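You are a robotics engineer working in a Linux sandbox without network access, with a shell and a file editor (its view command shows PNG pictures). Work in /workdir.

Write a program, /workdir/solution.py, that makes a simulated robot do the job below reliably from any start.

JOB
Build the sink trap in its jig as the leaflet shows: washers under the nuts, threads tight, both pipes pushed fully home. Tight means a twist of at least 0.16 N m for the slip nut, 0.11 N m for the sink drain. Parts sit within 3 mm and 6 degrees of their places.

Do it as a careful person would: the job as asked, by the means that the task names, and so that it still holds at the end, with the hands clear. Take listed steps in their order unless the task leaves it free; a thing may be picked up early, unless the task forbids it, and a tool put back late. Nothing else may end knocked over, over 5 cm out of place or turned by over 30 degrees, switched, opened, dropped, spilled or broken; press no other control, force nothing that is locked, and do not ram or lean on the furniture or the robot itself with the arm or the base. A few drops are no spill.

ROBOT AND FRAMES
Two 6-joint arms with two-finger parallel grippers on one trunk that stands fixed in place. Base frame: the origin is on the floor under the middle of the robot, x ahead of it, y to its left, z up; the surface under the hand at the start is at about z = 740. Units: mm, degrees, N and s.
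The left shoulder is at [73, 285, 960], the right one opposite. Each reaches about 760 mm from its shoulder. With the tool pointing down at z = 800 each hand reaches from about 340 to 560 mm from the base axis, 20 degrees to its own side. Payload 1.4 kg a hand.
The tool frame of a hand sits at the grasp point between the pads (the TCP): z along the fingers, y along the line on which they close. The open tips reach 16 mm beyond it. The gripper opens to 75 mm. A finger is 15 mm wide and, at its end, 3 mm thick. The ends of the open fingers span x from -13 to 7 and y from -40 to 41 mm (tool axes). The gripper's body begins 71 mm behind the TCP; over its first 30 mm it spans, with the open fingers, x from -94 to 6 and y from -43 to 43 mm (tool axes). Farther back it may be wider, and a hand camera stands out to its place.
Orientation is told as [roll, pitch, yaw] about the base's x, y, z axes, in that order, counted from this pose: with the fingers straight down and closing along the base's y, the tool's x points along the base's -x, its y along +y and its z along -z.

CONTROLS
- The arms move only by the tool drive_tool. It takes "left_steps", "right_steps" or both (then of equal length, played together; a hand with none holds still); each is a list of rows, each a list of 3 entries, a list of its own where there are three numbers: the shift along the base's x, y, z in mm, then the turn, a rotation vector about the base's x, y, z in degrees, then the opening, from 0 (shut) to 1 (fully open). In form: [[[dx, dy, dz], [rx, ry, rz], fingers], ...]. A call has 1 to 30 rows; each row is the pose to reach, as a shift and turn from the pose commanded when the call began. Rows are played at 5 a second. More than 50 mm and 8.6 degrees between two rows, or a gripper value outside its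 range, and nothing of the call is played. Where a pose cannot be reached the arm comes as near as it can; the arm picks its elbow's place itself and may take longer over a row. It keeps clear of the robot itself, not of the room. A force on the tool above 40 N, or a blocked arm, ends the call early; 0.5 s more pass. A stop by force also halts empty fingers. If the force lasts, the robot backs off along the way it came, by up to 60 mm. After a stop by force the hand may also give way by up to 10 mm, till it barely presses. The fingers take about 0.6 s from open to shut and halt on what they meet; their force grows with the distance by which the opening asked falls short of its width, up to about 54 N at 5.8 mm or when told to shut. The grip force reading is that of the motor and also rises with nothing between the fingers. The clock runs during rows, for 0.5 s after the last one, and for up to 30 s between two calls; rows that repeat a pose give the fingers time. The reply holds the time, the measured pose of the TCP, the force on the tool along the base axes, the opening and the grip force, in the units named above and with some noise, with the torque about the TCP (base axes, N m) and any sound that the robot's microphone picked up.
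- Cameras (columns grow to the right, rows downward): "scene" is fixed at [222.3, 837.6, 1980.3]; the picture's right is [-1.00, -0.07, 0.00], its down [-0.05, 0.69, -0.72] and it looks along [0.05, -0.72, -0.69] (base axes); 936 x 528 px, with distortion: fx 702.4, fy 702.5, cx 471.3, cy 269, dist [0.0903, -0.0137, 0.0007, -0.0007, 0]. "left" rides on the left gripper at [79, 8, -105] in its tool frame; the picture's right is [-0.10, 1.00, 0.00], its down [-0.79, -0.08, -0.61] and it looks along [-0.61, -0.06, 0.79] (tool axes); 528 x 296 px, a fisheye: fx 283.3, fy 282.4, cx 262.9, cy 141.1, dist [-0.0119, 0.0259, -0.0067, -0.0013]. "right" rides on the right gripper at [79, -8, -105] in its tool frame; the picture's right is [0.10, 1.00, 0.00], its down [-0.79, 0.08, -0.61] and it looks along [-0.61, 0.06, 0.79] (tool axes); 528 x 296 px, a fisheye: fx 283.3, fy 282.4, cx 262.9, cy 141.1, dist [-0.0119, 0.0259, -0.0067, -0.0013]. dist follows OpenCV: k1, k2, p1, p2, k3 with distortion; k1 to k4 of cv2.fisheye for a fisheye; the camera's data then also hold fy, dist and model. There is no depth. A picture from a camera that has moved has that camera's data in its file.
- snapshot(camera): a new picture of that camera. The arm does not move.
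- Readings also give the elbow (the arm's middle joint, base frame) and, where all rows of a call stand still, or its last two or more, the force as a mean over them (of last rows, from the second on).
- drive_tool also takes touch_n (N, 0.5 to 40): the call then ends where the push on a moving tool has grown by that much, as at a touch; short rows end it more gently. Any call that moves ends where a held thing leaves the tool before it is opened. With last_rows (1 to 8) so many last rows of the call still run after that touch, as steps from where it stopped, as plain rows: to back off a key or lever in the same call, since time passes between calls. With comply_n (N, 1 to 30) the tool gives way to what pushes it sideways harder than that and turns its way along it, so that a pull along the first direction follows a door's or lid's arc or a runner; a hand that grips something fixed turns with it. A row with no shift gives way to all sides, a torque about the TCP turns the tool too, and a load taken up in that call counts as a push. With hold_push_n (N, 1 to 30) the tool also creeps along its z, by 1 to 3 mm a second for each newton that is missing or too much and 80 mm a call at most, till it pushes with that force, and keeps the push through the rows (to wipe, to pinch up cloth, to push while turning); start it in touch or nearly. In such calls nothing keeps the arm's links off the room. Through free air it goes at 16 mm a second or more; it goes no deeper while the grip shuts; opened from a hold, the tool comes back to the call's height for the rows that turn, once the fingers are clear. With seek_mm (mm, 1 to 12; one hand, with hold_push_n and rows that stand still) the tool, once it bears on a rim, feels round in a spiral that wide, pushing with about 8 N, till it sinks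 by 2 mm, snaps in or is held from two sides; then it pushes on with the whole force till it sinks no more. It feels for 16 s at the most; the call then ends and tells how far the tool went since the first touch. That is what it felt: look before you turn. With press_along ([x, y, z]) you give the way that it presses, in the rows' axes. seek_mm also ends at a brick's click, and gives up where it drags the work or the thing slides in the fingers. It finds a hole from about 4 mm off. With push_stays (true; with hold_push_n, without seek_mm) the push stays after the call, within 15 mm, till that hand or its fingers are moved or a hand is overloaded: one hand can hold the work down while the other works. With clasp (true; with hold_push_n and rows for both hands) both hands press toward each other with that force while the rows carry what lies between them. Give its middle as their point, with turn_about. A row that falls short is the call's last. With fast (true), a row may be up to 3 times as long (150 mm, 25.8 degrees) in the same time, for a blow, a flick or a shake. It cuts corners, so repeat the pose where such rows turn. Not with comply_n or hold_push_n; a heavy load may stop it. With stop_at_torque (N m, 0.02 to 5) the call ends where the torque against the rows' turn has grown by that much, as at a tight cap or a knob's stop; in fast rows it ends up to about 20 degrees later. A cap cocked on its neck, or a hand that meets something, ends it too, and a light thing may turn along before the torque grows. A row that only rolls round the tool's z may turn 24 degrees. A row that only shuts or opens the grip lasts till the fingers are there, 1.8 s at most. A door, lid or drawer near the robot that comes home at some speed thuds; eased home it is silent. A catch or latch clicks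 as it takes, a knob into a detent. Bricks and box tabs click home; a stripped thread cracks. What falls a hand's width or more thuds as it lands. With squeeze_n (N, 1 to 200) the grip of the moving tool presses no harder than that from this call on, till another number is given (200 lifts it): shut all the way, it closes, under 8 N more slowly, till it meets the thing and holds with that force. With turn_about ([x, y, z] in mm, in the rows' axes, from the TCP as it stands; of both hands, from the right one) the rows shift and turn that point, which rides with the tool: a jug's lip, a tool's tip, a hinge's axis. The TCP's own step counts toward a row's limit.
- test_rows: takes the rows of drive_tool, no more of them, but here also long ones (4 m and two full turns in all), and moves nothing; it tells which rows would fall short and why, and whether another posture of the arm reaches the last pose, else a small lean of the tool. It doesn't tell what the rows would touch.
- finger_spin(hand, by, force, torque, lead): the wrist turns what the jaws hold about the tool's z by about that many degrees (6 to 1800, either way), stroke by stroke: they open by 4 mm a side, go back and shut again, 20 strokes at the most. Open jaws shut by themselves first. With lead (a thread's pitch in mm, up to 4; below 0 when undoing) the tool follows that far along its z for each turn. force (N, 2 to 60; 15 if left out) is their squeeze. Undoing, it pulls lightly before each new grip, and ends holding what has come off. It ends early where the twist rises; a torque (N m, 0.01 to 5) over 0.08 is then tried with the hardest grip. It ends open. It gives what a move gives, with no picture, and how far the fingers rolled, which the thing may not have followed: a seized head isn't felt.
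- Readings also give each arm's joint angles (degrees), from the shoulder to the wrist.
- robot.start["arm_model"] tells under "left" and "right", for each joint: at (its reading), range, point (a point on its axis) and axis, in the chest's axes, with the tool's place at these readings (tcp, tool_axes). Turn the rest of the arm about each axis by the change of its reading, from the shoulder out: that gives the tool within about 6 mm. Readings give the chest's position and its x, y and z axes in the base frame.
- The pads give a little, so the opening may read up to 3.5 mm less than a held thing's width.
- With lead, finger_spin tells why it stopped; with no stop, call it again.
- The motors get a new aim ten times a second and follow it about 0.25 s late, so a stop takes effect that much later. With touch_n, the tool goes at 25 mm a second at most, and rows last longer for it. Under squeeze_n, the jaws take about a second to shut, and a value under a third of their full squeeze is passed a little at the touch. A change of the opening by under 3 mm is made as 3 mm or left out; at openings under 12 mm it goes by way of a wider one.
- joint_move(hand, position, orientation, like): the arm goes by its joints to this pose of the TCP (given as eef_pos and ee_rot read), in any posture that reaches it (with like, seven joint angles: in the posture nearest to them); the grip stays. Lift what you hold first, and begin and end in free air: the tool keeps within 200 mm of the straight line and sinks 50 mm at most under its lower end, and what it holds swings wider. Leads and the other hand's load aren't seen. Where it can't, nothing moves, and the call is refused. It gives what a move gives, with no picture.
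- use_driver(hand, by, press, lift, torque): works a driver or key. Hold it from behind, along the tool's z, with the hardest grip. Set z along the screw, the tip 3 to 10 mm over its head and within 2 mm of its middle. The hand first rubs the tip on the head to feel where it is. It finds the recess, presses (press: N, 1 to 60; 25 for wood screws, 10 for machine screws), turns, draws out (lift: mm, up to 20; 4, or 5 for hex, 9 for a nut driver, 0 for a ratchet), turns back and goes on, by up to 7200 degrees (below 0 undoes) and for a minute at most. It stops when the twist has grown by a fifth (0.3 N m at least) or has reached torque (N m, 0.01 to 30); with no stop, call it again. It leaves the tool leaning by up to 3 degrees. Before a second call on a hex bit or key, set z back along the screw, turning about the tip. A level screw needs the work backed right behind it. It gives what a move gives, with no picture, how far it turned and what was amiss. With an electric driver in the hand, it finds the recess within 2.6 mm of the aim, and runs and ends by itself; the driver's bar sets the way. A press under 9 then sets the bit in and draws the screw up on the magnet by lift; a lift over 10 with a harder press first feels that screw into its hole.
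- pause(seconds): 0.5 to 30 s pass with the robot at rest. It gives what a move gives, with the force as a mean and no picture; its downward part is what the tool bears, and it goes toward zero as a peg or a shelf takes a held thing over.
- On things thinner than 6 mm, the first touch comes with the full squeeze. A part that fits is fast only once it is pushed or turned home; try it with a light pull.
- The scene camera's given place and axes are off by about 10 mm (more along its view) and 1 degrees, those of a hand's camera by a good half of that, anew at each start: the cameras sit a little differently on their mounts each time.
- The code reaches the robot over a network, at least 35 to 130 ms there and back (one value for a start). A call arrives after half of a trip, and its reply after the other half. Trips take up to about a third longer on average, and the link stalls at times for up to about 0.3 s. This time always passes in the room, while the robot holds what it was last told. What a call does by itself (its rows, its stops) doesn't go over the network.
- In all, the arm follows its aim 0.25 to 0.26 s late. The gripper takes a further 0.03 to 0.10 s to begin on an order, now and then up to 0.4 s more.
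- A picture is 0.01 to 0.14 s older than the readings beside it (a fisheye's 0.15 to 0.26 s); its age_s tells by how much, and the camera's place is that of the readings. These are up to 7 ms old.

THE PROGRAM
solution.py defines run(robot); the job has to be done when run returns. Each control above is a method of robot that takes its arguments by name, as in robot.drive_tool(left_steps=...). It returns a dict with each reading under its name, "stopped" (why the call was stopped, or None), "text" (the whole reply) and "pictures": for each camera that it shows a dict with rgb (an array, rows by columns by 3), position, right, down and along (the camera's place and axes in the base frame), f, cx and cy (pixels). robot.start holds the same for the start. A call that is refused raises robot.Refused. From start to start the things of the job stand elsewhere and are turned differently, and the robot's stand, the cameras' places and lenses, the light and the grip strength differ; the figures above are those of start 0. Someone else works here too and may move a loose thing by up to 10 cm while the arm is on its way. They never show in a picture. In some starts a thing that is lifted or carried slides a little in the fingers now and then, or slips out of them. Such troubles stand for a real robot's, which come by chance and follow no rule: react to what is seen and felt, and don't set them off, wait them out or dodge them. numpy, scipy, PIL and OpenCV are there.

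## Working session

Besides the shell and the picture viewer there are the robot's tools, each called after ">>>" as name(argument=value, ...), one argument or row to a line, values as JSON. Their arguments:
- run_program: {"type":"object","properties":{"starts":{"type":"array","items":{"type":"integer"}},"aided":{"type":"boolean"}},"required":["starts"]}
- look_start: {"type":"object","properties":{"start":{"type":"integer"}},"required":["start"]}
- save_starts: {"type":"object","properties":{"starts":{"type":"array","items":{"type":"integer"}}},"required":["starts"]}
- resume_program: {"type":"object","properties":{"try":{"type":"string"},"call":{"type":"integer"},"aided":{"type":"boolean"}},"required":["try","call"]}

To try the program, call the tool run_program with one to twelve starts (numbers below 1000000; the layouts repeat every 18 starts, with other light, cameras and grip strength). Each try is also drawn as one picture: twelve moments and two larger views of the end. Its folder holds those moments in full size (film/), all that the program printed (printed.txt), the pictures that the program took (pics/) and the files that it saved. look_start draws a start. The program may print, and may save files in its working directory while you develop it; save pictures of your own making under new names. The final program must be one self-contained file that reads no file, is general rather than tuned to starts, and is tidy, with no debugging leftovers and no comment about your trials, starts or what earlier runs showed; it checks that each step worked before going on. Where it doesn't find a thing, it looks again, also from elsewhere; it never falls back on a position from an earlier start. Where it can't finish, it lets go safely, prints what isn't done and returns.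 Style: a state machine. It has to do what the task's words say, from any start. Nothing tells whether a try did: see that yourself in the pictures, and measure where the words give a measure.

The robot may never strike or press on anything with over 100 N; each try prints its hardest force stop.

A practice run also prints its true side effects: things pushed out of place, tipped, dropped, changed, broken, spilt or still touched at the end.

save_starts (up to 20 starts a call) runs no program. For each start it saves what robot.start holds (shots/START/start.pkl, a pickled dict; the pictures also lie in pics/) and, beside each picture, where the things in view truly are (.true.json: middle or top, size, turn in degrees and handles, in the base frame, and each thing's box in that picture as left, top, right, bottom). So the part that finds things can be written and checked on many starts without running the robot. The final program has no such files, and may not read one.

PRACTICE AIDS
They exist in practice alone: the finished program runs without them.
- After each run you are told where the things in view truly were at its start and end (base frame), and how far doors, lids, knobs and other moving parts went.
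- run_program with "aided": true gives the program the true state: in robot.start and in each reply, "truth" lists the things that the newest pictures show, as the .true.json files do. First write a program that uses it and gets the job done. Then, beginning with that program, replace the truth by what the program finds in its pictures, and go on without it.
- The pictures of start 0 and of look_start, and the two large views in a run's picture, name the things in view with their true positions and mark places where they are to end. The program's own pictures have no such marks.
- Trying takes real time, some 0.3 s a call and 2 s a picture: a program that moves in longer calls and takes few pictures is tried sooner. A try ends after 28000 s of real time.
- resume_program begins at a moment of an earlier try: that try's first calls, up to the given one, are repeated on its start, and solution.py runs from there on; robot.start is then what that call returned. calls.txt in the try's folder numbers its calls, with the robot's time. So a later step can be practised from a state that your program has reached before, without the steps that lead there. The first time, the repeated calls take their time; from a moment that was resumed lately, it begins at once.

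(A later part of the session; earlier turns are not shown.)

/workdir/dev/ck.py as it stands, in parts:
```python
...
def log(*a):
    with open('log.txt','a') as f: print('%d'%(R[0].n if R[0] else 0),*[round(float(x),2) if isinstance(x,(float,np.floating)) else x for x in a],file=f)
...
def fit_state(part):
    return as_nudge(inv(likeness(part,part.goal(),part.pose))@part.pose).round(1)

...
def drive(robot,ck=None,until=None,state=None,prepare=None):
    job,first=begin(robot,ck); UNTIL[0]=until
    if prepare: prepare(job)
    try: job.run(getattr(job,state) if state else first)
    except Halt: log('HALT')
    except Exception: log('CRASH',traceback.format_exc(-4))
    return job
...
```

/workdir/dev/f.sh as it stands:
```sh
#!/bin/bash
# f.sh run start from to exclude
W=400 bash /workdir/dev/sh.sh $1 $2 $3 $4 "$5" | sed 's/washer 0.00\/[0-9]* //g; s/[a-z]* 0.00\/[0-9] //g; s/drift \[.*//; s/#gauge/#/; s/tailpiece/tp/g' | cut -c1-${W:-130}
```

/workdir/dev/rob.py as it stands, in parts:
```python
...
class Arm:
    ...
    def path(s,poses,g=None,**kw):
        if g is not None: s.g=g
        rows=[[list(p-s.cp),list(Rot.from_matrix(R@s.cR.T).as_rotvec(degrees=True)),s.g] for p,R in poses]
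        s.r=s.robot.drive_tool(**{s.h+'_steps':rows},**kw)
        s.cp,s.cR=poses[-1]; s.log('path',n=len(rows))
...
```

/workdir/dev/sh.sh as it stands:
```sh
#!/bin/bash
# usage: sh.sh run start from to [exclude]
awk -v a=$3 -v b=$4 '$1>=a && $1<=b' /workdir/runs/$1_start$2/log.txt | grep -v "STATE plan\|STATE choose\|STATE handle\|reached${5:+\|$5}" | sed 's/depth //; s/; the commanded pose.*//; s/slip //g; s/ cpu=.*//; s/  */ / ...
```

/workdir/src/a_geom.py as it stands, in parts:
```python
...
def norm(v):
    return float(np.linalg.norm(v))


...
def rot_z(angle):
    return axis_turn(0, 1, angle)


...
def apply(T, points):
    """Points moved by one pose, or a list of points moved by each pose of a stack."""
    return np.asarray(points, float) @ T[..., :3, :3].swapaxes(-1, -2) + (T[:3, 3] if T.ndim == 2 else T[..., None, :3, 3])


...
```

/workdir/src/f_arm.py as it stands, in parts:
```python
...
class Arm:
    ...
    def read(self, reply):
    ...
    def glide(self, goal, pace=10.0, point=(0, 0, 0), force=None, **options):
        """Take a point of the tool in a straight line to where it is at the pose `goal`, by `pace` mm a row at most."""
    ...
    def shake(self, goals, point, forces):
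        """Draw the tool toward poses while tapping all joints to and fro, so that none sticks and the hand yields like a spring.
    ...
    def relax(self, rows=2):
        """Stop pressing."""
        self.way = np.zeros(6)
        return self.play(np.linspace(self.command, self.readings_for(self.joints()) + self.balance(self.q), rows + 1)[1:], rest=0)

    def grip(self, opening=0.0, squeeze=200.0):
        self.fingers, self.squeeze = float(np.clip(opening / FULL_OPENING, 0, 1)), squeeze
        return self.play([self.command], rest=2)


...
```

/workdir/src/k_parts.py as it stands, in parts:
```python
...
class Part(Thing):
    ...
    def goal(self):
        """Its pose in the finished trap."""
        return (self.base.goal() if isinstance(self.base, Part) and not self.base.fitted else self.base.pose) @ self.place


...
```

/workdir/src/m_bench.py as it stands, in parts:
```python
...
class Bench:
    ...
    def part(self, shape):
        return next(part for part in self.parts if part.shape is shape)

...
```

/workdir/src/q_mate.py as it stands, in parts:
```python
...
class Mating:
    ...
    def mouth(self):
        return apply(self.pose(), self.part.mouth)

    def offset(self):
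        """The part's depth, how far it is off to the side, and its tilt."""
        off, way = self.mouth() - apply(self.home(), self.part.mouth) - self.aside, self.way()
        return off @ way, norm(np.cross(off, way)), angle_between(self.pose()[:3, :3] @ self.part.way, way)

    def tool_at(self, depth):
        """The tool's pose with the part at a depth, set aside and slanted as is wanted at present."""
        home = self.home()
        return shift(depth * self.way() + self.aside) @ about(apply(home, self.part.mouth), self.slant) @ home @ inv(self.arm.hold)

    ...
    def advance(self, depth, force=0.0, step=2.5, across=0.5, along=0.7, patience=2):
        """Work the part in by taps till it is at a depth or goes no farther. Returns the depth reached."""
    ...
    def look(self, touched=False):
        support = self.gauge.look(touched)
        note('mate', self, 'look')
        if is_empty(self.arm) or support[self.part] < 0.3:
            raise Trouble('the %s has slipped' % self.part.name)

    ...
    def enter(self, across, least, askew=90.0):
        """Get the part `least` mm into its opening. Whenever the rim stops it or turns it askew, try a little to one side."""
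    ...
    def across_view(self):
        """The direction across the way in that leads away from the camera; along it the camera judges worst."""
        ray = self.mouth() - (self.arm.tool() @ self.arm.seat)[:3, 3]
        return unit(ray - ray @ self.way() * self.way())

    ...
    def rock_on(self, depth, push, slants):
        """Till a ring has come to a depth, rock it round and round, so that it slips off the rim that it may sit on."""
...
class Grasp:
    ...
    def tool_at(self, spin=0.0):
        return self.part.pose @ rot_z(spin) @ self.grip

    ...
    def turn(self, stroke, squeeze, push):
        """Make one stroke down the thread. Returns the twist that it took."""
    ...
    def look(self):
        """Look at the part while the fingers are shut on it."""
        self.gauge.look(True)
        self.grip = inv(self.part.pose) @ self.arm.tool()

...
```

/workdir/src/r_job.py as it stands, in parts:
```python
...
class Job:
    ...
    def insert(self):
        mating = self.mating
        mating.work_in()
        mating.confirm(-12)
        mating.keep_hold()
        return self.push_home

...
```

```bash
cd /workdir/dev; W=140 ./f.sh 073 174 682 860 'path' | grep -v "^[0-9]* # [lr] arm" | cut -c1-140 | head -110
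```

```text
682 # r nut 0.87/91 tp 0.78/147 
682 STATE examine tp t=1224
682 EXAMINED tp 1.3 0.2 0.6 bend [ 2.5 0.8 0.4 0.4 -2.5 -0.3] tp 511 20 894 y-70 t4
682 PLAN wall arm pick r z74 t15 j3=87 o22 | pass>l z75 | place l z75 t76 j3=110 o22
687 spotted wall arm 0.93 [-1.1 0.3 -1.8 -1.9 2.1 0.2]
698 closed 31.1 32.0 55.0
700 PLAN wall arm pass>l z75 | place l z75 t76 j3=110 o22
725 closed 31.0 32.0 54.6
729 PLAN wall arm place l z75 t76 j3=109 o14
729 STATE bring wall arm t=1300
732 # l jig 0.87/373 bend 0.93/129 washer 0.11/27 nut 0.83/18 nut 0.17/177 arm 0.91/158 
732 look -57.9 side 4.7 tilt 1.8 F [1. 0. 2.] roll -3.3
732 STATE insert wall arm t=1310
741 # l jig 0.91/422 bend 0.93/142 nut 0.71/28 nut 0.22/143 arm 0.94/158 
741 look -48.9 side 1.5 tilt 12.4 F [ 1. -1. 1.] roll -3.5
750 # l jig 0.91/403 bend 0.90/143 washer 0.07/15 nut 0.69/26 nut 0.20/148 arm 0.94/158 
750 look -48.8 side 2.7 tilt 11.7 F [-1. 1. 0.] roll -3.2
759 # l jig 0.90/414 bend 0.92/146 nut 0.78/23 nut 0.26/139 arm 0.92/159 
759 look -47.8 side 4.1 tilt 10.9 F [ 1. 1. -1.] roll -2.5
768 # l jig 0.92/407 bend 0.94/144 nut 0.82/22 nut 0.23/141 arm 0.94/158 
768 look -47.9 side 3.7 tilt 11.7 F [ 0. -1. -1.] roll -2.5
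769 advance 0 -47.9 side 3.6 tilt 11.7 F [ 1. 0. -0.] roll -2.5
770 advance 0 -48.0 side 4.5 tilt 11.7 F [-0. 1. -1.] roll -2.5
771 advance 1 -48.1 side 4.1 tilt 12.4 F [ 0. -1. -0.] roll -2.5
772 advance 1 -48.4 side 3.9 tilt 12.4 F [-0. 0. -1.] roll -2.5
773 advance 2 -48.5 side 5.0 tilt 12.1 F [ 0. -1. 1.] roll -2.5
774 advance 2 -48.5 side 4.5 tilt 12.2 F [ 0. -0. 1.] roll -2.5
775 # l jig 0.91/404 bend 0.94/144 nut 0.78/27 nut 0.25/139 arm 0.95/158 
775 look -47.9 side 3.5 tilt 12.5 F [ 0. -0. 1.] roll -2.6
775 TROUBLE the wall arm sticks on its way in
775 STATE recover wall arm t=1356
779 PLAN wall arm place l z75 t74 j3=108 o22
779 STATE bring wall arm t=1362
781 # l jig 0.87/426 bend 0.95/131 washer 0.15/20 nut 0.53/17 nut 0.14/154 arm 0.89/157 
781 look -55.2 side 3.3 tilt 0.6 F [-1. -2. 2.] roll -2.8
781 STATE insert wall arm t=1367
784 # l jig 0.91/424 bend 0.95/140 washer 0.07/15 nut 0.79/29 nut 0.24/145 arm 0.93/158 
784 look -48.9 side 0.6 tilt 11.2 F [-0. 0. -0.] roll -2.2
793 # l jig 0.91/422 bend 0.96/140 nut 0.83/23 nut 0.29/142 arm 0.92/158 
793 look -48.2 side 3.9 tilt 10.4 F [ 0. 1. -1.] roll -2.0
802 # l jig 0.90/419 bend 0.96/141 nut 0.74/23 nut 0.25/142 arm 0.91/158 
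802 look -48.0 side 4.1 tilt 10.4 F [ 0. -1. -1.] roll -1.7
811 # l jig 0.89/414 bend 0.94/140 washer 0.13/15 nut 0.71/24 nut 0.19/143 arm 0.92/158 
811 look -48.5 side 3.9 tilt 11.0 F [-1. 0. -0.] roll -1.7
812 advance 0 -48.9 side 4.1 tilt 11.0 F [ 0. 0. -1.] roll -1.7
813 advance 0 -48.9 side 3.8 tilt 11.1 F [ 1. -1. -1.] roll -1.7
814 advance 1 -49.3 side 4.2 tilt 11.0 F [ 2. -0. 0.] roll -1.7
815 advance 1 -49.3 side 4.0 tilt 11.0 F [ 1. -1. -1.] roll -1.7
816 advance 2 -49.5 side 4.6 tilt 11.0 F [0. 0. 1.] roll -1.7
817 advance 2 -49.5 side 4.5 tilt 11.0 F [ 1. -0. 1.] roll -1.7
818 # l jig 0.91/411 bend 0.94/142 washer 0.07/15 nut 0.80/25 nut 0.29/143 arm 0.92/159 
818 look -48.1 side 3.7 tilt 11.3 F [ 1. -0. 1.] roll -1.9
818 TROUBLE the wall arm sticks on its way in
818 STATE recover wall arm t=1406
822 PLAN wall arm put l z75 t20 j3=86 o14
832 STATE leave_be wall arm t=1436
832 PLAN wall arm pick l z74 t15 j3=125 o22 | place l z75 t88 j3=92 o22
836 spotted wall arm 0.81 [-4.2 -0.1 4. 0.6 1.1 0.6]
847 closed 31.0 32.0 55.0
849 PLAN wall arm place l z75 t88 j3=92 o22
849 STATE bring wall arm t=1458
855 # l jig 0.94/327 bend 0.62/89 washer 0.09/22 nut 0.87/15 nut 0.30/175 arm 0.83/197 
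855 look -51.1 side 1.5 tilt 1.9 F [-0. 1. 2.] roll -3.5
856 # l jig 0.93/335 bend 0.71/90 washer 0.13/23 nut 0.92/13 nut 0.25/185 arm 0.87/199 
856 look -52.1 side 2.2 tilt 0.3 F [-0. 1. 2.] roll -2.0
857 # l jig 0.93/336 bend 0.84/89 washer 0.04/23 nut 0.86/14 nut 0.26/182 arm 0.88/197 
857 look -51.9 side 1.8 tilt 0.4 F [-0. 1. 2.] roll -1.9
857 TROUBLE the trap bend is not to be seen
857 STATE recover wall arm t=1477
```

```bash
cd /workdir/dev; python - <<'E'
import cv2,numpy as np
ims=[cv2.imread('/workdir/runs/073_start174/g/%d.jpg'%n) for n in (732,775)]
cv2.imwrite('v.png',cv2.resize(np.hstack(ims),None,fx=.75,fy=.75,interpolation=cv2.INTER_AREA))
E
./f.sh 073 174 470 580 'path\|stroke\|advance' | cut -c1-130 | head -60
```

```text
470 # l jig 0.90/92 bend 0.84/186 washer 0.97/31 washer 0.09/102 nut 0.83/195 
470 STATE examine nut t=878
470 EXAMINED nut 0.3 0.1 0.2 bend [ 4.5 0.7 0.1 1.5 -4.2 0.3] nut 509 19 878 y94 t4
470 PLAN nut pick r z16 t30 j3=129 o22 | place r z16 t28 j3=81 o22
475 spotted nut 0.87 [-1.7 -0.2 2.4 1.2 -0.5 -0.2]
478 # r nut 0.88/242 
480 # r nut 0.91/244 
482 # r nut 0.91/246 
483 closed 50.0 51 54.3
485 # r nut 0.92/204 
485 PLAN nut place r z16 t29 j3=84 o22
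485 STATE bring nut t=905
489 # r jig 0.88/252 bend 0.87/208 washer 0.19/79 nut 0.90/60 nut 0.88/206 
489 look -30.2 side 0.9 tilt 0.6 F [-5. -2. -1.] roll -3.9
489 STATE set_on_thread nut t=912
491 # r jig 0.90/283 bend 0.84/200 washer 0.17/53 nut 0.82/49 nut 0.91/206 
491 look -23.8 side 0.5 tilt 0.9 F [ 3. 1. -1.] roll -4.0
500 # r jig 0.93/293 bend 0.88/201 washer 0.26/23 nut 0.81/52 nut 0.90/205 
500 look -21.6 side 0.8 tilt 0.9 F [2. 1. 0.] roll -4.1
505 # r jig 0.92/293 bend 0.88/202 washer 0.26/23 nut 0.86/51 nut 0.88/205 
505 look -21.6 side 0.8 tilt 0.9 F [ 0. -0. -1.] roll -4.0
507 # r jig 0.92/294 bend 0.85/202 washer 0.32/25 nut 0.84/50 nut 0.89/205 
507 look -21.7 side 0.0 tilt 1.0 F [ 0. -0. -1.] roll -4.0
512 # r jig 0.92/356 bend 0.98/134 washer 0.11/28 nut 0.69/35 nut 0.86/206 
512 look -10.0 side 0.6 tilt 2.7 F [-1. -1. -1.] roll -3.7
512 rock 5
514 # r jig 0.95/376 bend 0.94/132 nut 0.66/29 nut 0.76/208 
514 look -7.8 side 0.5 tilt 4.6 F [1. 0. 2.] roll 0.9
520 # r jig 0.94/378 bend 0.98/153 washer 0.02/45 nut 1.00/20 nut 0.78/208 
520 look -7.5 side 0.6 tilt 4.0 F [-3. -2. 4.] roll 1.2
521 STATE tighten nut t=949
521 grasp 55.61 right 31.29 51 120
525 # r jig 0.84/201 bend 0.95/65 washer 0.75/16 washer 0.03/38 nut 0.83/151 nut 0.62/263 
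535 # r jig 0.89/171 bend 0.71/63 washer 0.78/18 nut 0.86/154 nut 0.85/265 
544 # r jig 0.90/186 bend 0.97/63 washer 0.67/15 nut 0.87/148 nut 0.84/248 
550 # r jig 0.93/223 bend 0.69/90 washer 0.82/17 nut 0.92/142 nut 0.21/217 
550 STATE examine nut t=1004
550 EXAMINED nut -0.0 0.0 0.1 bend [-4.4 0.1 0.1 0.2 4.4 -0.4] nut 509 -68 865 y57 t4
550 STATE look_for_thread tp t=1004
553 thread 0.58 -1.38
555 thread 0.54 -3.6
555 PLAN tp pick r z55 t30 j3=127 o22 | place r z55 t57 j3=67 o22
559 spotted tp 0.69 [ 3.1 0.7 -2. -0.3 -0.1 -0.6]
562 # r tp 0.77/214 
564 # r tp 0.77/225 
566 # r tp 0.75/233 
567 closed 31.1 32 54.7
569 # r tp 0.86/163 
569 PLAN tp place r z52 t57 j3=67 o22
569 STATE bring tp t=1038
574 # r jig 0.88/122 washer 0.24/38 nut 0.74/72 nut 0.25/80 tp 0.93/162 
574 look -50.5 side 3.2 tilt 0.6 F [ 1. -0. 1.] roll 4.2
575 # r jig 0.90/122 washer 0.24/38 nut 0.75/72 nut 0.24/82 tp 0.93/163 
575 look -49.5 side 3.3 tilt 0.7 F [ 1. -0. 1.] roll 4.0
576 # r jig 0.91/119 washer 0.21/39 nut 0.76/72 nut 0.30/83 tp 0.92/163 
576 look -48.2 side 3.5 tilt 0.8 F [ 1. -0. 1.] roll 3.8
576 TROUBLE the trap bend is not to be seen
576 STATE recover tp t=1054
580 # r tp 0.90/162 
580 PLAN tp put r z51 t30 j3=140 o22 | pick r z55 t37 j3=146 o22 | place r z55 t56 j3=64 o22
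```

View /workdir/dev/v.png

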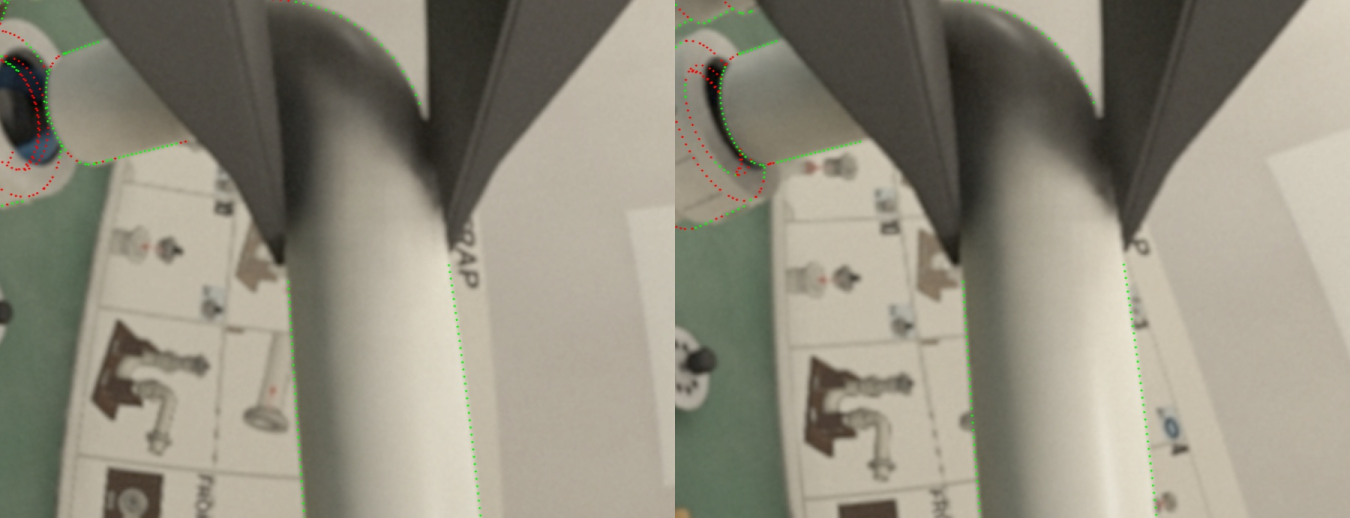

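```bash
cd /workdir/dev; grep "stroke" ../runs/073_start174/log.txt | awk '$1>=521 && $1<=550 {printf "%s:%d/%.1f/%.2f/w%s ",$1,$3,$5,$7,$9}'; echo; grep "#gauge" ../runs/073_start174/log.txt | awk '$1>=320 && $1<=470' | sed 's/ drift.*//; s/#gauge//' | grep jig | cut -c1-110 | head -12; grep "look \|rock\|STATE" ../runs/073_start174/log.txt | awk '$1>=335 && $1<=400' | cut -c1-80
cat > t8.py <<'E'
import re,glob,sys,collections
import numpy as np
D=collections.defaultdict(list); S=collections.defaultdict(list); Tn=collections.defaultdict(list); SUP=collections.defaultdict(list)
for d in sorted(sum((glob.glob(f'/workdir/runs/{r}_start*') for r in sys.argv[1:]),[])):
    try: L=open(d+'/log.txt').read().splitlines()
    except: continue
    name=None; last=None; turned=0; prev=0
    for i,l in enumerate(L):
        w=l.split()
        if 'STATE set_on_thread' in l: turned=0
        if 'STATE tighten' in l: name=w[4]
        if len(w)>1 and w[1]=='stroke':
            last=float(w[4]); sp=-float(w[2]); turned+= sp-prev if sp>prev else sp; prev=sp
        elif len(w)>1 and w[1]=='#gauge': prev=0
        if 'STATE examine' in l and name and name in l and last is not None and '#gauge' in L[i-1]:
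            D[name].append((last,d[-12:])); Tn[name].append(int(turned)); 
            m=re.findall(name+r' ([0-9.]+)/(\d+)',L[i-1].split('drift')[0]); SUP[name].append(min((float(a) for a,b in m if int(b)>40),default=1)); name=None
        if 'STATE set_on_thread' in l:
            g=next(x for x in L[i::-1] if '#gauge' in x).split('drift')[0]
            if 'drain' in l: m=re.findall(r'gasket ([0-9.]+)/(\d+)',g)[0]; S['gasket'].append((float(m[0]),int(m[1])))
            else:
                m=re.findall(r'washer ([0-9.]+)/(\d+)',g)[g.count('nut')-1]; S['washer'].append((float(m[0]),int(m[1])))
for k in D:
    v=sorted(D[k]); print(k,len(v),v[:5],np.percentile([a for a,b in v],[5,50,95]),v[-2:]); print('  turned',sorted(Tn[k])[:8],np.percentile(Tn[k],[50,95])); print('  support after',sorted(SUP[k])[:10])
for k in S: print(k,len(S[k]),sorted(S[k])[:25])
E
python t8.py 067 068 070 072 073
```

```text
529:-40/-9.8/0.01/w50.9 530:-80/-9.8/0.08/w50.9 531:-120/-9.8/0.06/w50.9 539:-40/-7.8/0.09/w50.9 540:-80/-7.8/0.46/w50.8 546:-20/-7.0/0.42/w50.3 
320  r jig 0.93/371 bend 0.85/214 washer 0.83/46 washer 0.92/118
349  l jig 0.82/73 bend 0.81/231 washer 0.71/139 washer 0.83/102 nut 0.87/167
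358  l jig 0.84/98 bend 0.87/261 washer 0.54/89 washer 0.92/99 nut 0.88/169
360  l jig 0.88/117 bend 0.89/267 washer 0.44/72 washer 0.90/98 nut 0.90/166
366  l jig 0.90/177 bend 0.94/237 washer 0.00/0 washer 0.81/91 nut 0.88/168
369  l jig 0.87/180 bend 0.93/241 washer 0.00/0 washer 0.09/86 nut 0.81/168
375  l jig 0.87/178 bend 0.93/242 washer 0.00/0 washer 0.08/86 nut 0.83/168
380  l jig 0.93/86 bend 0.81/243 washer 0.00/0 washer 0.08/128 nut 0.85/218
388  l jig 0.91/90 bend 0.85/246 washer 0.00/0 washer 0.06/130 nut 0.89/222
396  l jig 0.90/93 bend 0.81/247 washer 0.00/0 washer 0.06/127 nut 0.80/223
404  l jig 0.91/92 bend 0.82/245 washer 0.00/0 washer 0.10/125 nut 0.87/219
413  l jig 0.93/96 bend 0.83/246 washer 0.00/0 washer 0.07/126 nut 0.84/219
345 STATE plan slip nut t=651 cpu=114
345 STATE bring slip nut t=651 cpu=114
349    look depth -32.0 side 0.8 tilt 0.8 F [-1.  0.  1.] roll 0.4
349 STATE set_on_thread slip nut t=662 cpu=116
358    look depth -24.2 side 0.5 tilt 1.2 F [-0. -0. -0.] roll 0.4
360    look depth -20.6 side 0.0 tilt 1.6 F [ 1.  0. -1.] roll 0.3
366    look depth -10.7 side 0.8 tilt 2.8 F [ 2. -0.  0.] roll 0.2
366 rock 5
369    look depth -5.9 side 0.0 tilt 0.7 F [ 1. -0.  1.] roll -0.4
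375    look depth -5.9 side 0.3 tilt 0.6 F [0. 2. 5.] roll -0.3
376 STATE tighten slip nut t=695 cpu=118
nut 71 [(-6.98, '073_start174'), (-2.21, '072_start125'), (-2.15, '072_start108'), (-2.0, '072_start113'), (-1.49, '070_start107')] [-1.745 -0.18   0.43 ] [(0.67, '073_start175'), (1.21, '072_start135')]
  turned [220, 915, 920, 920, 920, 920, 920, 920] [940.  982.5]
  support after [0.21, 0.32, 0.64, 0.66, 0.7, 0.71, 0.71, 0.72, 0.72, 0.72]
drain 34 [(-2.74, '/070_start92'), (-2.48, '/070_start97'), (-1.3, '072_start115'), (-1.16, '072_start118'), (-1.1, '/070_start65')] [-1.713  0.185  1.361] [(1.66, '073_start173'), (1.91, '/070_start98')]
  turned [1120, 1140, 1145, 1145, 1145, 1145, 1145, 1145] [1187.5  1464.75]
  support after [0.58, 0.67, 0.68, 0.68, 0.69, 0.7, 0.71, 0.72, 0.72, 0.73]
washer 71 [(0.19, 63), (0.19, 79), (0.24, 127), (0.25, 76), (0.31, 124), (0.32, 37), (0.35, 69), (0.38, 56), (0.42, 48), (0.42, 81), (0.42, 125), (0.44, 64), (0.44, 122), (0.45, 71), (0.46, 111), (0.48, 71), (0.52, 67), (0.53, 64), (0.53, 72), (0.54, 68), (0.57, 72), (0.58, 66), (0.58, 67), (0.58, 69), (0.58, 79)]
gasket 35 [(0.35, 78), (0.38, 102), (0.42, 96), (0.46, 89), (0.47, 38), (0.48, 66), (0.5, 98), (0.52, 63), (0.55, 49), (0.56, 84), (0.58, 36), (0.58, 62), (0.59, 97), (0.62, 88), (0.7, 84), (0.73, 81), (0.73, 85), (0.77, 47), (0.79, 105), (0.79, 117), (0.8, 103), (0.81, 58), (0.82, 100), (0.84, 50), (0.84, 94)]
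```

```bash
cd /workdir/dev; cat > t10.py <<'E'
import re,glob,sys
for d in sorted(sum((glob.glob(f'/workdir/runs/{r}_start*') for r in sys.argv[1:]),[])):
    try: L=open(d+'/log.txt').read().splitlines()
    except: continue
    i=next((i for i,l in enumerate(L) if 'STATE set_on_thread slip nut' in l),None)
    if i is None: continue
    j=next(j for j in range(i+1,len(L)) if 'STATE' in L[j]); out=[]; w=None
    for l in L[i:j]:
        if '#gauge' in l: m=re.findall(r'washer ([0-9.]+)/(\d+)',l.split('drift')[0])[1]; w='%s/%s'%m
        elif ' look depth' in l:
            x=l.split(); 
            if float(x[3])>-16: out.append('%s t%s r%s w%s'%(x[3],x[7],x[-1],w))
        elif ' rock ' in l: out.append('ROCK')
    print(d[-12:].replace('_start',':').strip('s/'),' | '.join(out[:3]))
E
python t10.py 070 072 073 | cut -c1-90
```

```text
070:101 -10.2 t1.8 r-1.0 w0.99/154 | ROCK | -6.3 t1.0 r-1.7 w0.89/156
070:103 -11.1 t2.1 r-0.2 w0.88/91 | ROCK | -5.3 t1.4 r-2.4 w0.85/88
070:107 -10.4 t2.3 r-2.4 w0.78/164 | ROCK | -6.5 t0.9 r-3.8 w0.71/163
070:65 -6.3 t1.2 r0.2 w0.99/148 | -6.3 t1.3 r0.2 w0.99/154
070:89 -10.7 t4.5 r-1.2 w0.25/114 | ROCK | -7.3 t1.3 r-2.1 w0.00/123
070:91 -10.0 t2.5 r-0.9 w0.85/124 | ROCK | -5.2 t1.4 r-2.3 w0.78/119
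070:92 -11.6 t1.9 r-0.4 w0.90/113 | ROCK | -5.9 t0.7 r-1.0 w0.92/112
070:93 -8.7 t4.7 r-2.7 w0.58/108 | ROCK | -5.2 t0.7 r-3.4 w0.63/104
070:95 -10.5 t1.5 r-3.6 w0.91/98 | ROCK | -6.0 t0.4 r-4.8 w0.96/96
070:96 -10.8 t2.6 r-2.7 w0.91/101 | ROCK | -5.6 t0.1 r-4.1 w0.89/96
070:97 -8.7 t3.3 r-2.3 w0.94/113 | ROCK | -6.0 t0.8 r-3.7 w0.88/112
070:98 -11.2 t2.5 r-3.0 w0.95/110 | ROCK | -5.7 t1.1 r-4.2 w0.98/96
072:108 -9.4 t3.4 r-0.7 w0.96/160 | ROCK | -6.6 t0.5 r-1.5 w0.06/160
072:109 -11.0 t2.2 r-2.2 w0.90/88 | ROCK | -5.9 t0.9 r-3.7 w0.85/86
072:111 -11.2 t2.7 r-2.3 w0.90/117 | ROCK | -5.7 t0.2 r-2.0 w0.57/111
072:112 -10.1 t2.8 r-1.7 w0.88/99 | ROCK | -5.9 t0.3 r-2.9 w0.80/93
072:113 -8.4 t1.5 r3.1 w0.96/96 | ROCK | -5.5 t1.5 r1.1 w0.89/94
072:114 -10.4 t1.1 r-1.6 w0.84/88 | ROCK | -5.5 t1.0 r-3.0 w0.65/89
072:115 -7.4 t3.6 r0.8 w0.89/111 | -7.2 t3.4 r0.4 w0.92/110
072:117 -11.1 t2.7 r0.2 w0.99/161 | ROCK | -6.4 t0.9 r-1.2 w0.88/161
072:118 -6.1 t0.8 r-1.2 w0.45/140 | -6.3 t0.8 r-1.4 w0.47/138
072:125 -11.0 t1.7 r-0.4 w0.98/133 | ROCK | -7.9 t1.3 r-1.4 w0.43/150
072:135 -8.9 t3.5 r-0.2 w0.86/152 | ROCK | -6.5 t0.2 r-1.7 w0.00/155
072:153 -11.1 t2.4 r-0.9 w1.00/144 | ROCK | -7.0 t1.1 r-2.7 w0.88/154
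073:164 -10.4 t2.4 r-1.0 w0.93/120 | ROCK | -6.0 t0.6 r-1.0 w0.45/116
073:167 -11.0 t2.9 r-0.9 w0.87/99 | ROCK | -5.4 t1.3 r-1.9 w0.81/97
073:170 -9.5 t3.4 r-2.0 w0.88/100 | ROCK | -5.7 t0.7 r-3.0 w0.45/91
073:171 -10.8 t2.9 r3.3 w1.00/139 | ROCK | -6.2 t0.5 r2.0 w0.86/142
073:172 -10.9 t1.6 r-0.1 w0.77/141 | ROCK | -10.0 t4.6 r-4.2 w0.74/140
073:173 -8.7 t1.2 r1.3 w0.99/119 | ROCK | -4.5 t1.5 r2.2 w0.44/131
073:174 -10.7 t2.8 r0.2 w0.81/91 | ROCK | -5.9 t0.7 r-0.4 w0.09/86
073:175 -10.3 t4.0 r0.3 w0.21/181 | ROCK | -6.2 t0.5 r-1.8 w0.17/178
073:176 -11.5 t1.6 r-0.9 w0.97/115 | ROCK | -5.4 t0.2 r-1.3 w0.85/110
073:177 -8.1 t2.3 r-1.8 w0.87/117 | -5.8 t0.6 r-1.3 w0.90/114
073:178 -10.1 t3.1 r-1.6 w0.92/115 | ROCK | -5.7 t0.5 r-2.6 w0.86/112
073:179 -9.6 t0.4 r-1.3 w0.73/169 | ROCK | -5.4 t1.8 r-2.9 w0.75/163
```

```bash
cd /workdir/dev; ./f.sh 073 175 258 275 'path' | cut -c1-150; echo ...; ./f.sh 073 175 336 356 'path\|still' | cut -c1-200; grep "EXAMINED slip" ../runs/073_start175/log.txt | cut -c1-140; echo; for r in 072_start108 072_start125 070_start89 073_start164; do grep "EXAMINED slip" ../runs/$r/log.txt | sed 's/bend \[[^]]*\]//' | cut -c1-90; done; python - <<'E'
import cv2,numpy as np
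R='/workdir/runs/'
ims=[cv2.imread(R+n+'.jpg') for n in ('073_start174/g/470','073_start174/g/489')]
cv2.imwrite('v.png',cv2.resize(np.hstack(ims),None,fx=.7,fy=.7,interpolation=cv2.INTER_AREA))
E
```

```text
261 # r washer 0.74/218 
262 closed 36.9 38 7.4
264 # r washer 0.71/190 
264 PLAN washer place r z15 t22 j3=81 o22
264 STATE bring washer t=519
266 STOPPED drive_tool stopped in row 7 (right hand): the held thing left the tool
266 TROUBLE the right arm was stopped on its way
266 STATE recover washer t=526
267 STATE search washer t=527
...
339 STOCK board:488,-384,747/0 washe:? nut:432,221,750/0 nut:270,-78,750/0 tailp:395,-531,755/90 arm:534,-572,755/90 flang:521,357
339 TROUBLE the washer was not found
339 STATE recover washer t=682
340 STATE examine washer t=684
343 # r jig 0.94/450 bend 0.84/292 washer 0.97/115 washer 0.49/144 
343 #watched 1 [ 0.3 0.4 -0. -0.9 0.6 0. ]
345 # r jig 0.94/322 bend 0.89/121 washer 0.35/142 
345 #watched 1 [-0. -0.5 0.5 -1. -0.3 -0. ]
348 # r jig 0.90/187 bend 0.87/311 washer 0.95/160 washer 0.57/139 
348 #watched 2 [ 0.5 0.1 -0.3 -0.9 -0.7 0. ]
348 EXAMINED washer 0.3 0.5 1.1 bend [-0.5 -0.4 0.8 -0.2 0.2 0. ] washer 511 -166 865 y-52 t26
348 PLAN nut pick l z15 t44 j3=144 o22 | place l z15 t44 j3=67 o22
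353 spotted nut 0.0 [0. 0. 0. 0. 0. 0.]
353 TROUBLE the nut is not where it should be
353 STATE recover nut t=722
355 STATE search nut t=725
247 EXAMINED slip washer 1.9 0.6 0.3 bend [ 0.  -0.5  0.5 -0.1  0.1  0.1] washer 510 -84 883 y-72 t0
348 EXAMINED slip washer 0.3 0.5 1.1 bend [-0.5 -0.4  0.8 -0.2  0.2  0. ] washer 511 -166 865 y-52 t26
594 EXAMINED slip nut 0.3 0.1 0.1 bend [-4.9 -0.2 -0.6  0.2  4.4 -0.9] nut 510 -88 883 y-29 t3
704 EXAMINED slip nut -0.5 0.1 0.5 bend [-4.4 -0.1  0.4 -0.2  4.8 -0.7] nut 510 -168 858 y-112 t4

255 EXAMINED slip washer 1.2 0.5 0.3  washer 373 -421 883 y-95 t1
316 EXAMINED slip washer 1.2 0.6 1.1  washer 316 -478 863 y-96 t1
423 EXAMINED slip nut -0.6 0.0 0.1  nut 374 -420 880 y-80 t2
543 EXAMINED slip nut -0.3 0.2 1.2  nut 314 -481 858 y158 t5
276 EXAMINED slip washer 1.3 0.3 0.1  washer 408 -385 883 y-101 t1
328 EXAMINED slip washer 2.1 0.4 0.4  washer 351 -442 863 y-104 t1
459 EXAMINED slip nut -0.3 0.1 0.0  nut 410 -383 878 y-109 t4
575 EXAMINED slip nut -1.1 0.1 0.3  nut 349 -445 858 y-16 t5
264 EXAMINED slip washer 1.7 0.2 0.1  washer 409 -386 883 y-105 t2
313 EXAMINED slip washer 2.1 0.3 0.3  washer 352 -443 863 y-104 t2
457 EXAMINED slip nut -0.2 0.1 0.1  nut 410 -383 878 y-114 t4
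396 EXAMINED slip washer 1.4 0.2 0.3  washer 508 116 882 y-74 t1
503 EXAMINED slip washer 1.3 0.7 0.1  washer 508 36 864 y-72 t2
631 EXAMINED slip nut 0.0 0.1 0.1  nut 510 114 882 y31 t1
766 EXAMINED slip nut 0.1 0.0 0.1  nut 510 33 859 y89 t3
```

View /workdir/dev/v.png

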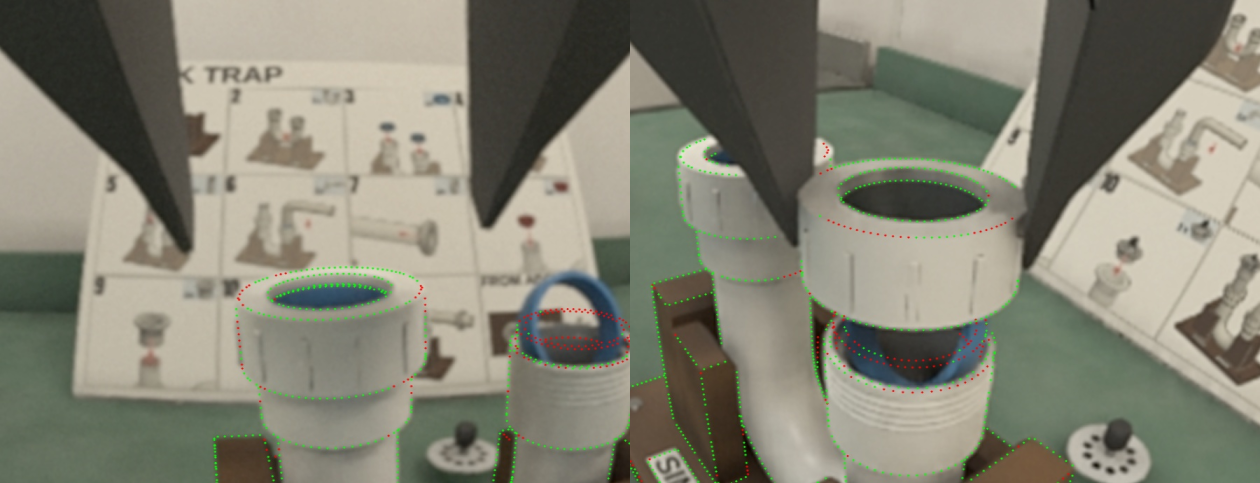

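```bash
cd /workdir/dev; for s in 070_start89 070_start93 072_start118; do echo $s; n=$(grep -m1 "STATE set_on_thread" ../runs/$s/log.txt | cut -d' ' -f1); awk -v a=$n '$1>=a && $1<=a+28' ../runs/$s/log.txt | awk '/#gauge/{w=""; for(i=1;i<=NF&&$i!="drift";i++) if($i=="washer") w=$(i+1)} / look /{printf "%s:%s/%s/%s w%s | ",$1,$4,$6,$8,w} / rock /{printf "ROCK "}'; echo; done
cat > x_nut.py <<'E'
from ck import *
def wtruth(b):
    ref=apply(b.parts[2].goal(),WASHER.middle); c=[t for t in (R[0].truth or []) if t['name']=='slip washer']
    if not c: return None
    t=min(c,key=lambda t:norm(np.array(t['centre'])-ref))
    return np.array([*t['centre'],t['yaw'],t['tilt']]) if norm(np.array(t['centre'])-ref)<30 else None
def circle(m,n=5):
    ahead=m.across_view(); return [0*ahead]+[apply(turn(a*m.way()),ahead) for a in np.arange(0,360,360/n)]+[0*ahead]
def v_rock(m,slant=5,push=3.): m.rock_on(-8.3,push,(slant,))
def v_small(m): v_rock(m,2.5,1.5)
def v_rub(m,f=2.5,push=1.5):
    here=m.offset()[0]; sides=circle(m); m.aside=np.zeros(3); m.slant=IDENTITY
    m.arm.shake([m.tool_at(here+4)]*len(sides),m.mouth(),[f*s+push*m.way() for s in sides]); m.look(True)
def v_soft(m):
    m.arm.grip(0.,6.); v_rock(m); m.arm.grip(0.,200.)
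def v_open(m):
    m.arm.relax(); m.arm.grip(m.arm.opening+7); m.arm.grip(0.,7.); m.look(True); m.arm.grip(0.,200.)
def undo(m,like):
    arm=m.arm; arm.relax(); m.aside=np.zeros(3); m.slant=IDENTITY
    m.like=like@rot_z(15); arm.glide(m.tool_at(m.offset()[0]-0.5),12.,apply(arm.hold,m.part.mouth))
    arm.glide(m.tool_at(-14),pace=4); m.look(True); arm.glide(m.tool_at(-26),pace=6)
    m.like=like@rot_z(-35); arm.glide(m.tool_at(-26),12.); m.look(True)
def experiment(job,variants):
    m,b=job.mating,job.bench; like=m.like; m.like=like@rot_z(-35); m.arm.glide(m.tool_at(-28),12.); m.look()
    for v in variants:
        w0=wtruth(b); m.enter(0.5,m.part.entry+NEAR_THREAD-0.5); o1=m.offset(); w1=wtruth(b)
        if o1[0]<-8.3: v(m)
        o2=m.offset(); w2=wtruth(b)
        for force in (0,4): m.advance(0,force)
        m.look(True); o3=m.offset(); w3=wtruth(b)
        f=lambda a,c:'?' if a is None or c is None else '%d/%d/%d'%(norm((c-a)[:3]),c[3]-a[3],c[4]-a[4])
        log('X',v.__name__ if o1[0]<-8.3 else 'none','enter %.1f t%.1f'%(o1[0],o1[2]),f(w0,w1),'| %.1f t%.1f'%(o2[0],o2[2]),f(w1,w2),'| %.1f'%o3[0],f(w2,w3))
        if w3 is None or w3[4]>40: return
        undo(m,like); log('X   undo',f(w3,wtruth(b)),'%.1f'%m.offset()[0],fit_state(b.parts[0]))
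def go(robot,ck,variants):
    job=drive(robot,ck,until=lambda j,s:s=='set_on_thread')
    try: experiment(job,variants)
    except Exception: log('X CRASH',traceback.format_exc(-2))
E
cat > ../solution.py <<'E'
import sys; sys.path.insert(0,'/workdir/dev')
from x_nut import *
def run(robot): go(robot,('073_start174',349),[v_rub,v_small,v_open,v_soft,v_rub,v_small,v_open,v_soft,v_rock,v_rock])
E
```

```text
070_start89
359:-32.0/0.7/0.6 w0.97/78 | 368:-24.2/0.3/1.6 w0.99/84 | 377:-20.6/0.1/2.3 w1.00/88 | 384:-10.7/1.8/4.5 w0.25/114 | ROCK 386:-7.3/1.1/1.3 w0.00/123 | 
070_start93
391:-29.8/4.4/0.6 w0.72/104 | 400:-25.4/0.7/0.9 w0.65/104 | 409:-21.2/0.6/1.5 w0.66/106 | 413:-8.7/1.0/4.7 w0.58/108 | ROCK 416:-5.2/0.8/0.7 w0.63/104 | 
072_start118
533:-31.8/1.7/0.9 w0.89/92 | 540:-24.8/0.9/0.4 w0.81/127 | 543:-20.3/1.2/1.1 w0.68/137 | 551:-20.6/2.0/1.3 w0.67/138 | 553:-20.5/0.3/1.2 w0.68/136 | 558:-6.1/0.3/0.8 w0.45/140 | 
```

>>> resume_program(
  try="073_start174",
  call=349,
  aided=true,
)

```text
start 174: the program ran to its end; ended at 753 s after 72 calls; force stops 0; side effects: tr nut1 is still touched; picture: runs/074_start174/film.png
truly, at the start (base frame, mm): trap bend middle [533.0, 163.0, 760.0], turned -89.0 degrees; slip washer middle [523.0, -192.0, 767.0], turned -88.0 degrees; slip washer middle [525.0, -262.0, 767.0], turned -88.0 degrees; wall flange middle [265.0, 220.0, 748.0], turned 40.0 degrees; tailpiece gasket middle [527.0, -332.0, 767.0], turned -88.0 degrees; drain strainer middle [630.0, -85.0, 757.0], turned 71.0 degrees; slip nut middle [326.0, -27.0, 750.0], turned -128.0 degrees; slip nut middle [654.0, 60.0, 750.0], turned -70.0 degrees; chrome tailpiece middle [395.0, -293.0, 756.0], turned 111.0 degrees; wall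 arm middle [460.0, -487.0, 756.0], turned -32.0 degrees; sink drain middle [507.0, 378.0, 759.0], turned -81.0 degrees
truly, at the end (base frame, mm): trap bend middle [511.0, -25.0, 817.0], turned -90.0 degrees; slip washer middle [514.0, 10.0, 886.0], turned -60.0 degrees; slip washer middle [513.0, -68.0, 860.0], turned -59.0 degrees; wall flange middle [265.0, 220.0, 748.0], turned 40.0 degrees; tailpiece gasket middle [527.0, -332.0, 767.0], turned -88.0 degrees; drain strainer middle [630.0, -85.0, 757.0], turned 71.0 degrees; slip nut middle [326.0, -27.0, 750.0], turned -128.0 degrees; slip nut middle [514.0, 10.0, 890.0], turned -168.0 degrees; chrome tailpiece middle [395.0, -293.0, 756.0], turned 111.0 degrees; wall arm middle [460.0, -487.0, 756.0], turned -32.0 degrees; sink drain middle [507.0, 378.0, 759.0], turned -81.0 degrees; peg board middle [560.0, -266.0, 757.0], turned -88.0 degrees; trap leaflet middle [835.0, -62.0, 873.0], turned -97.0 degrees
```

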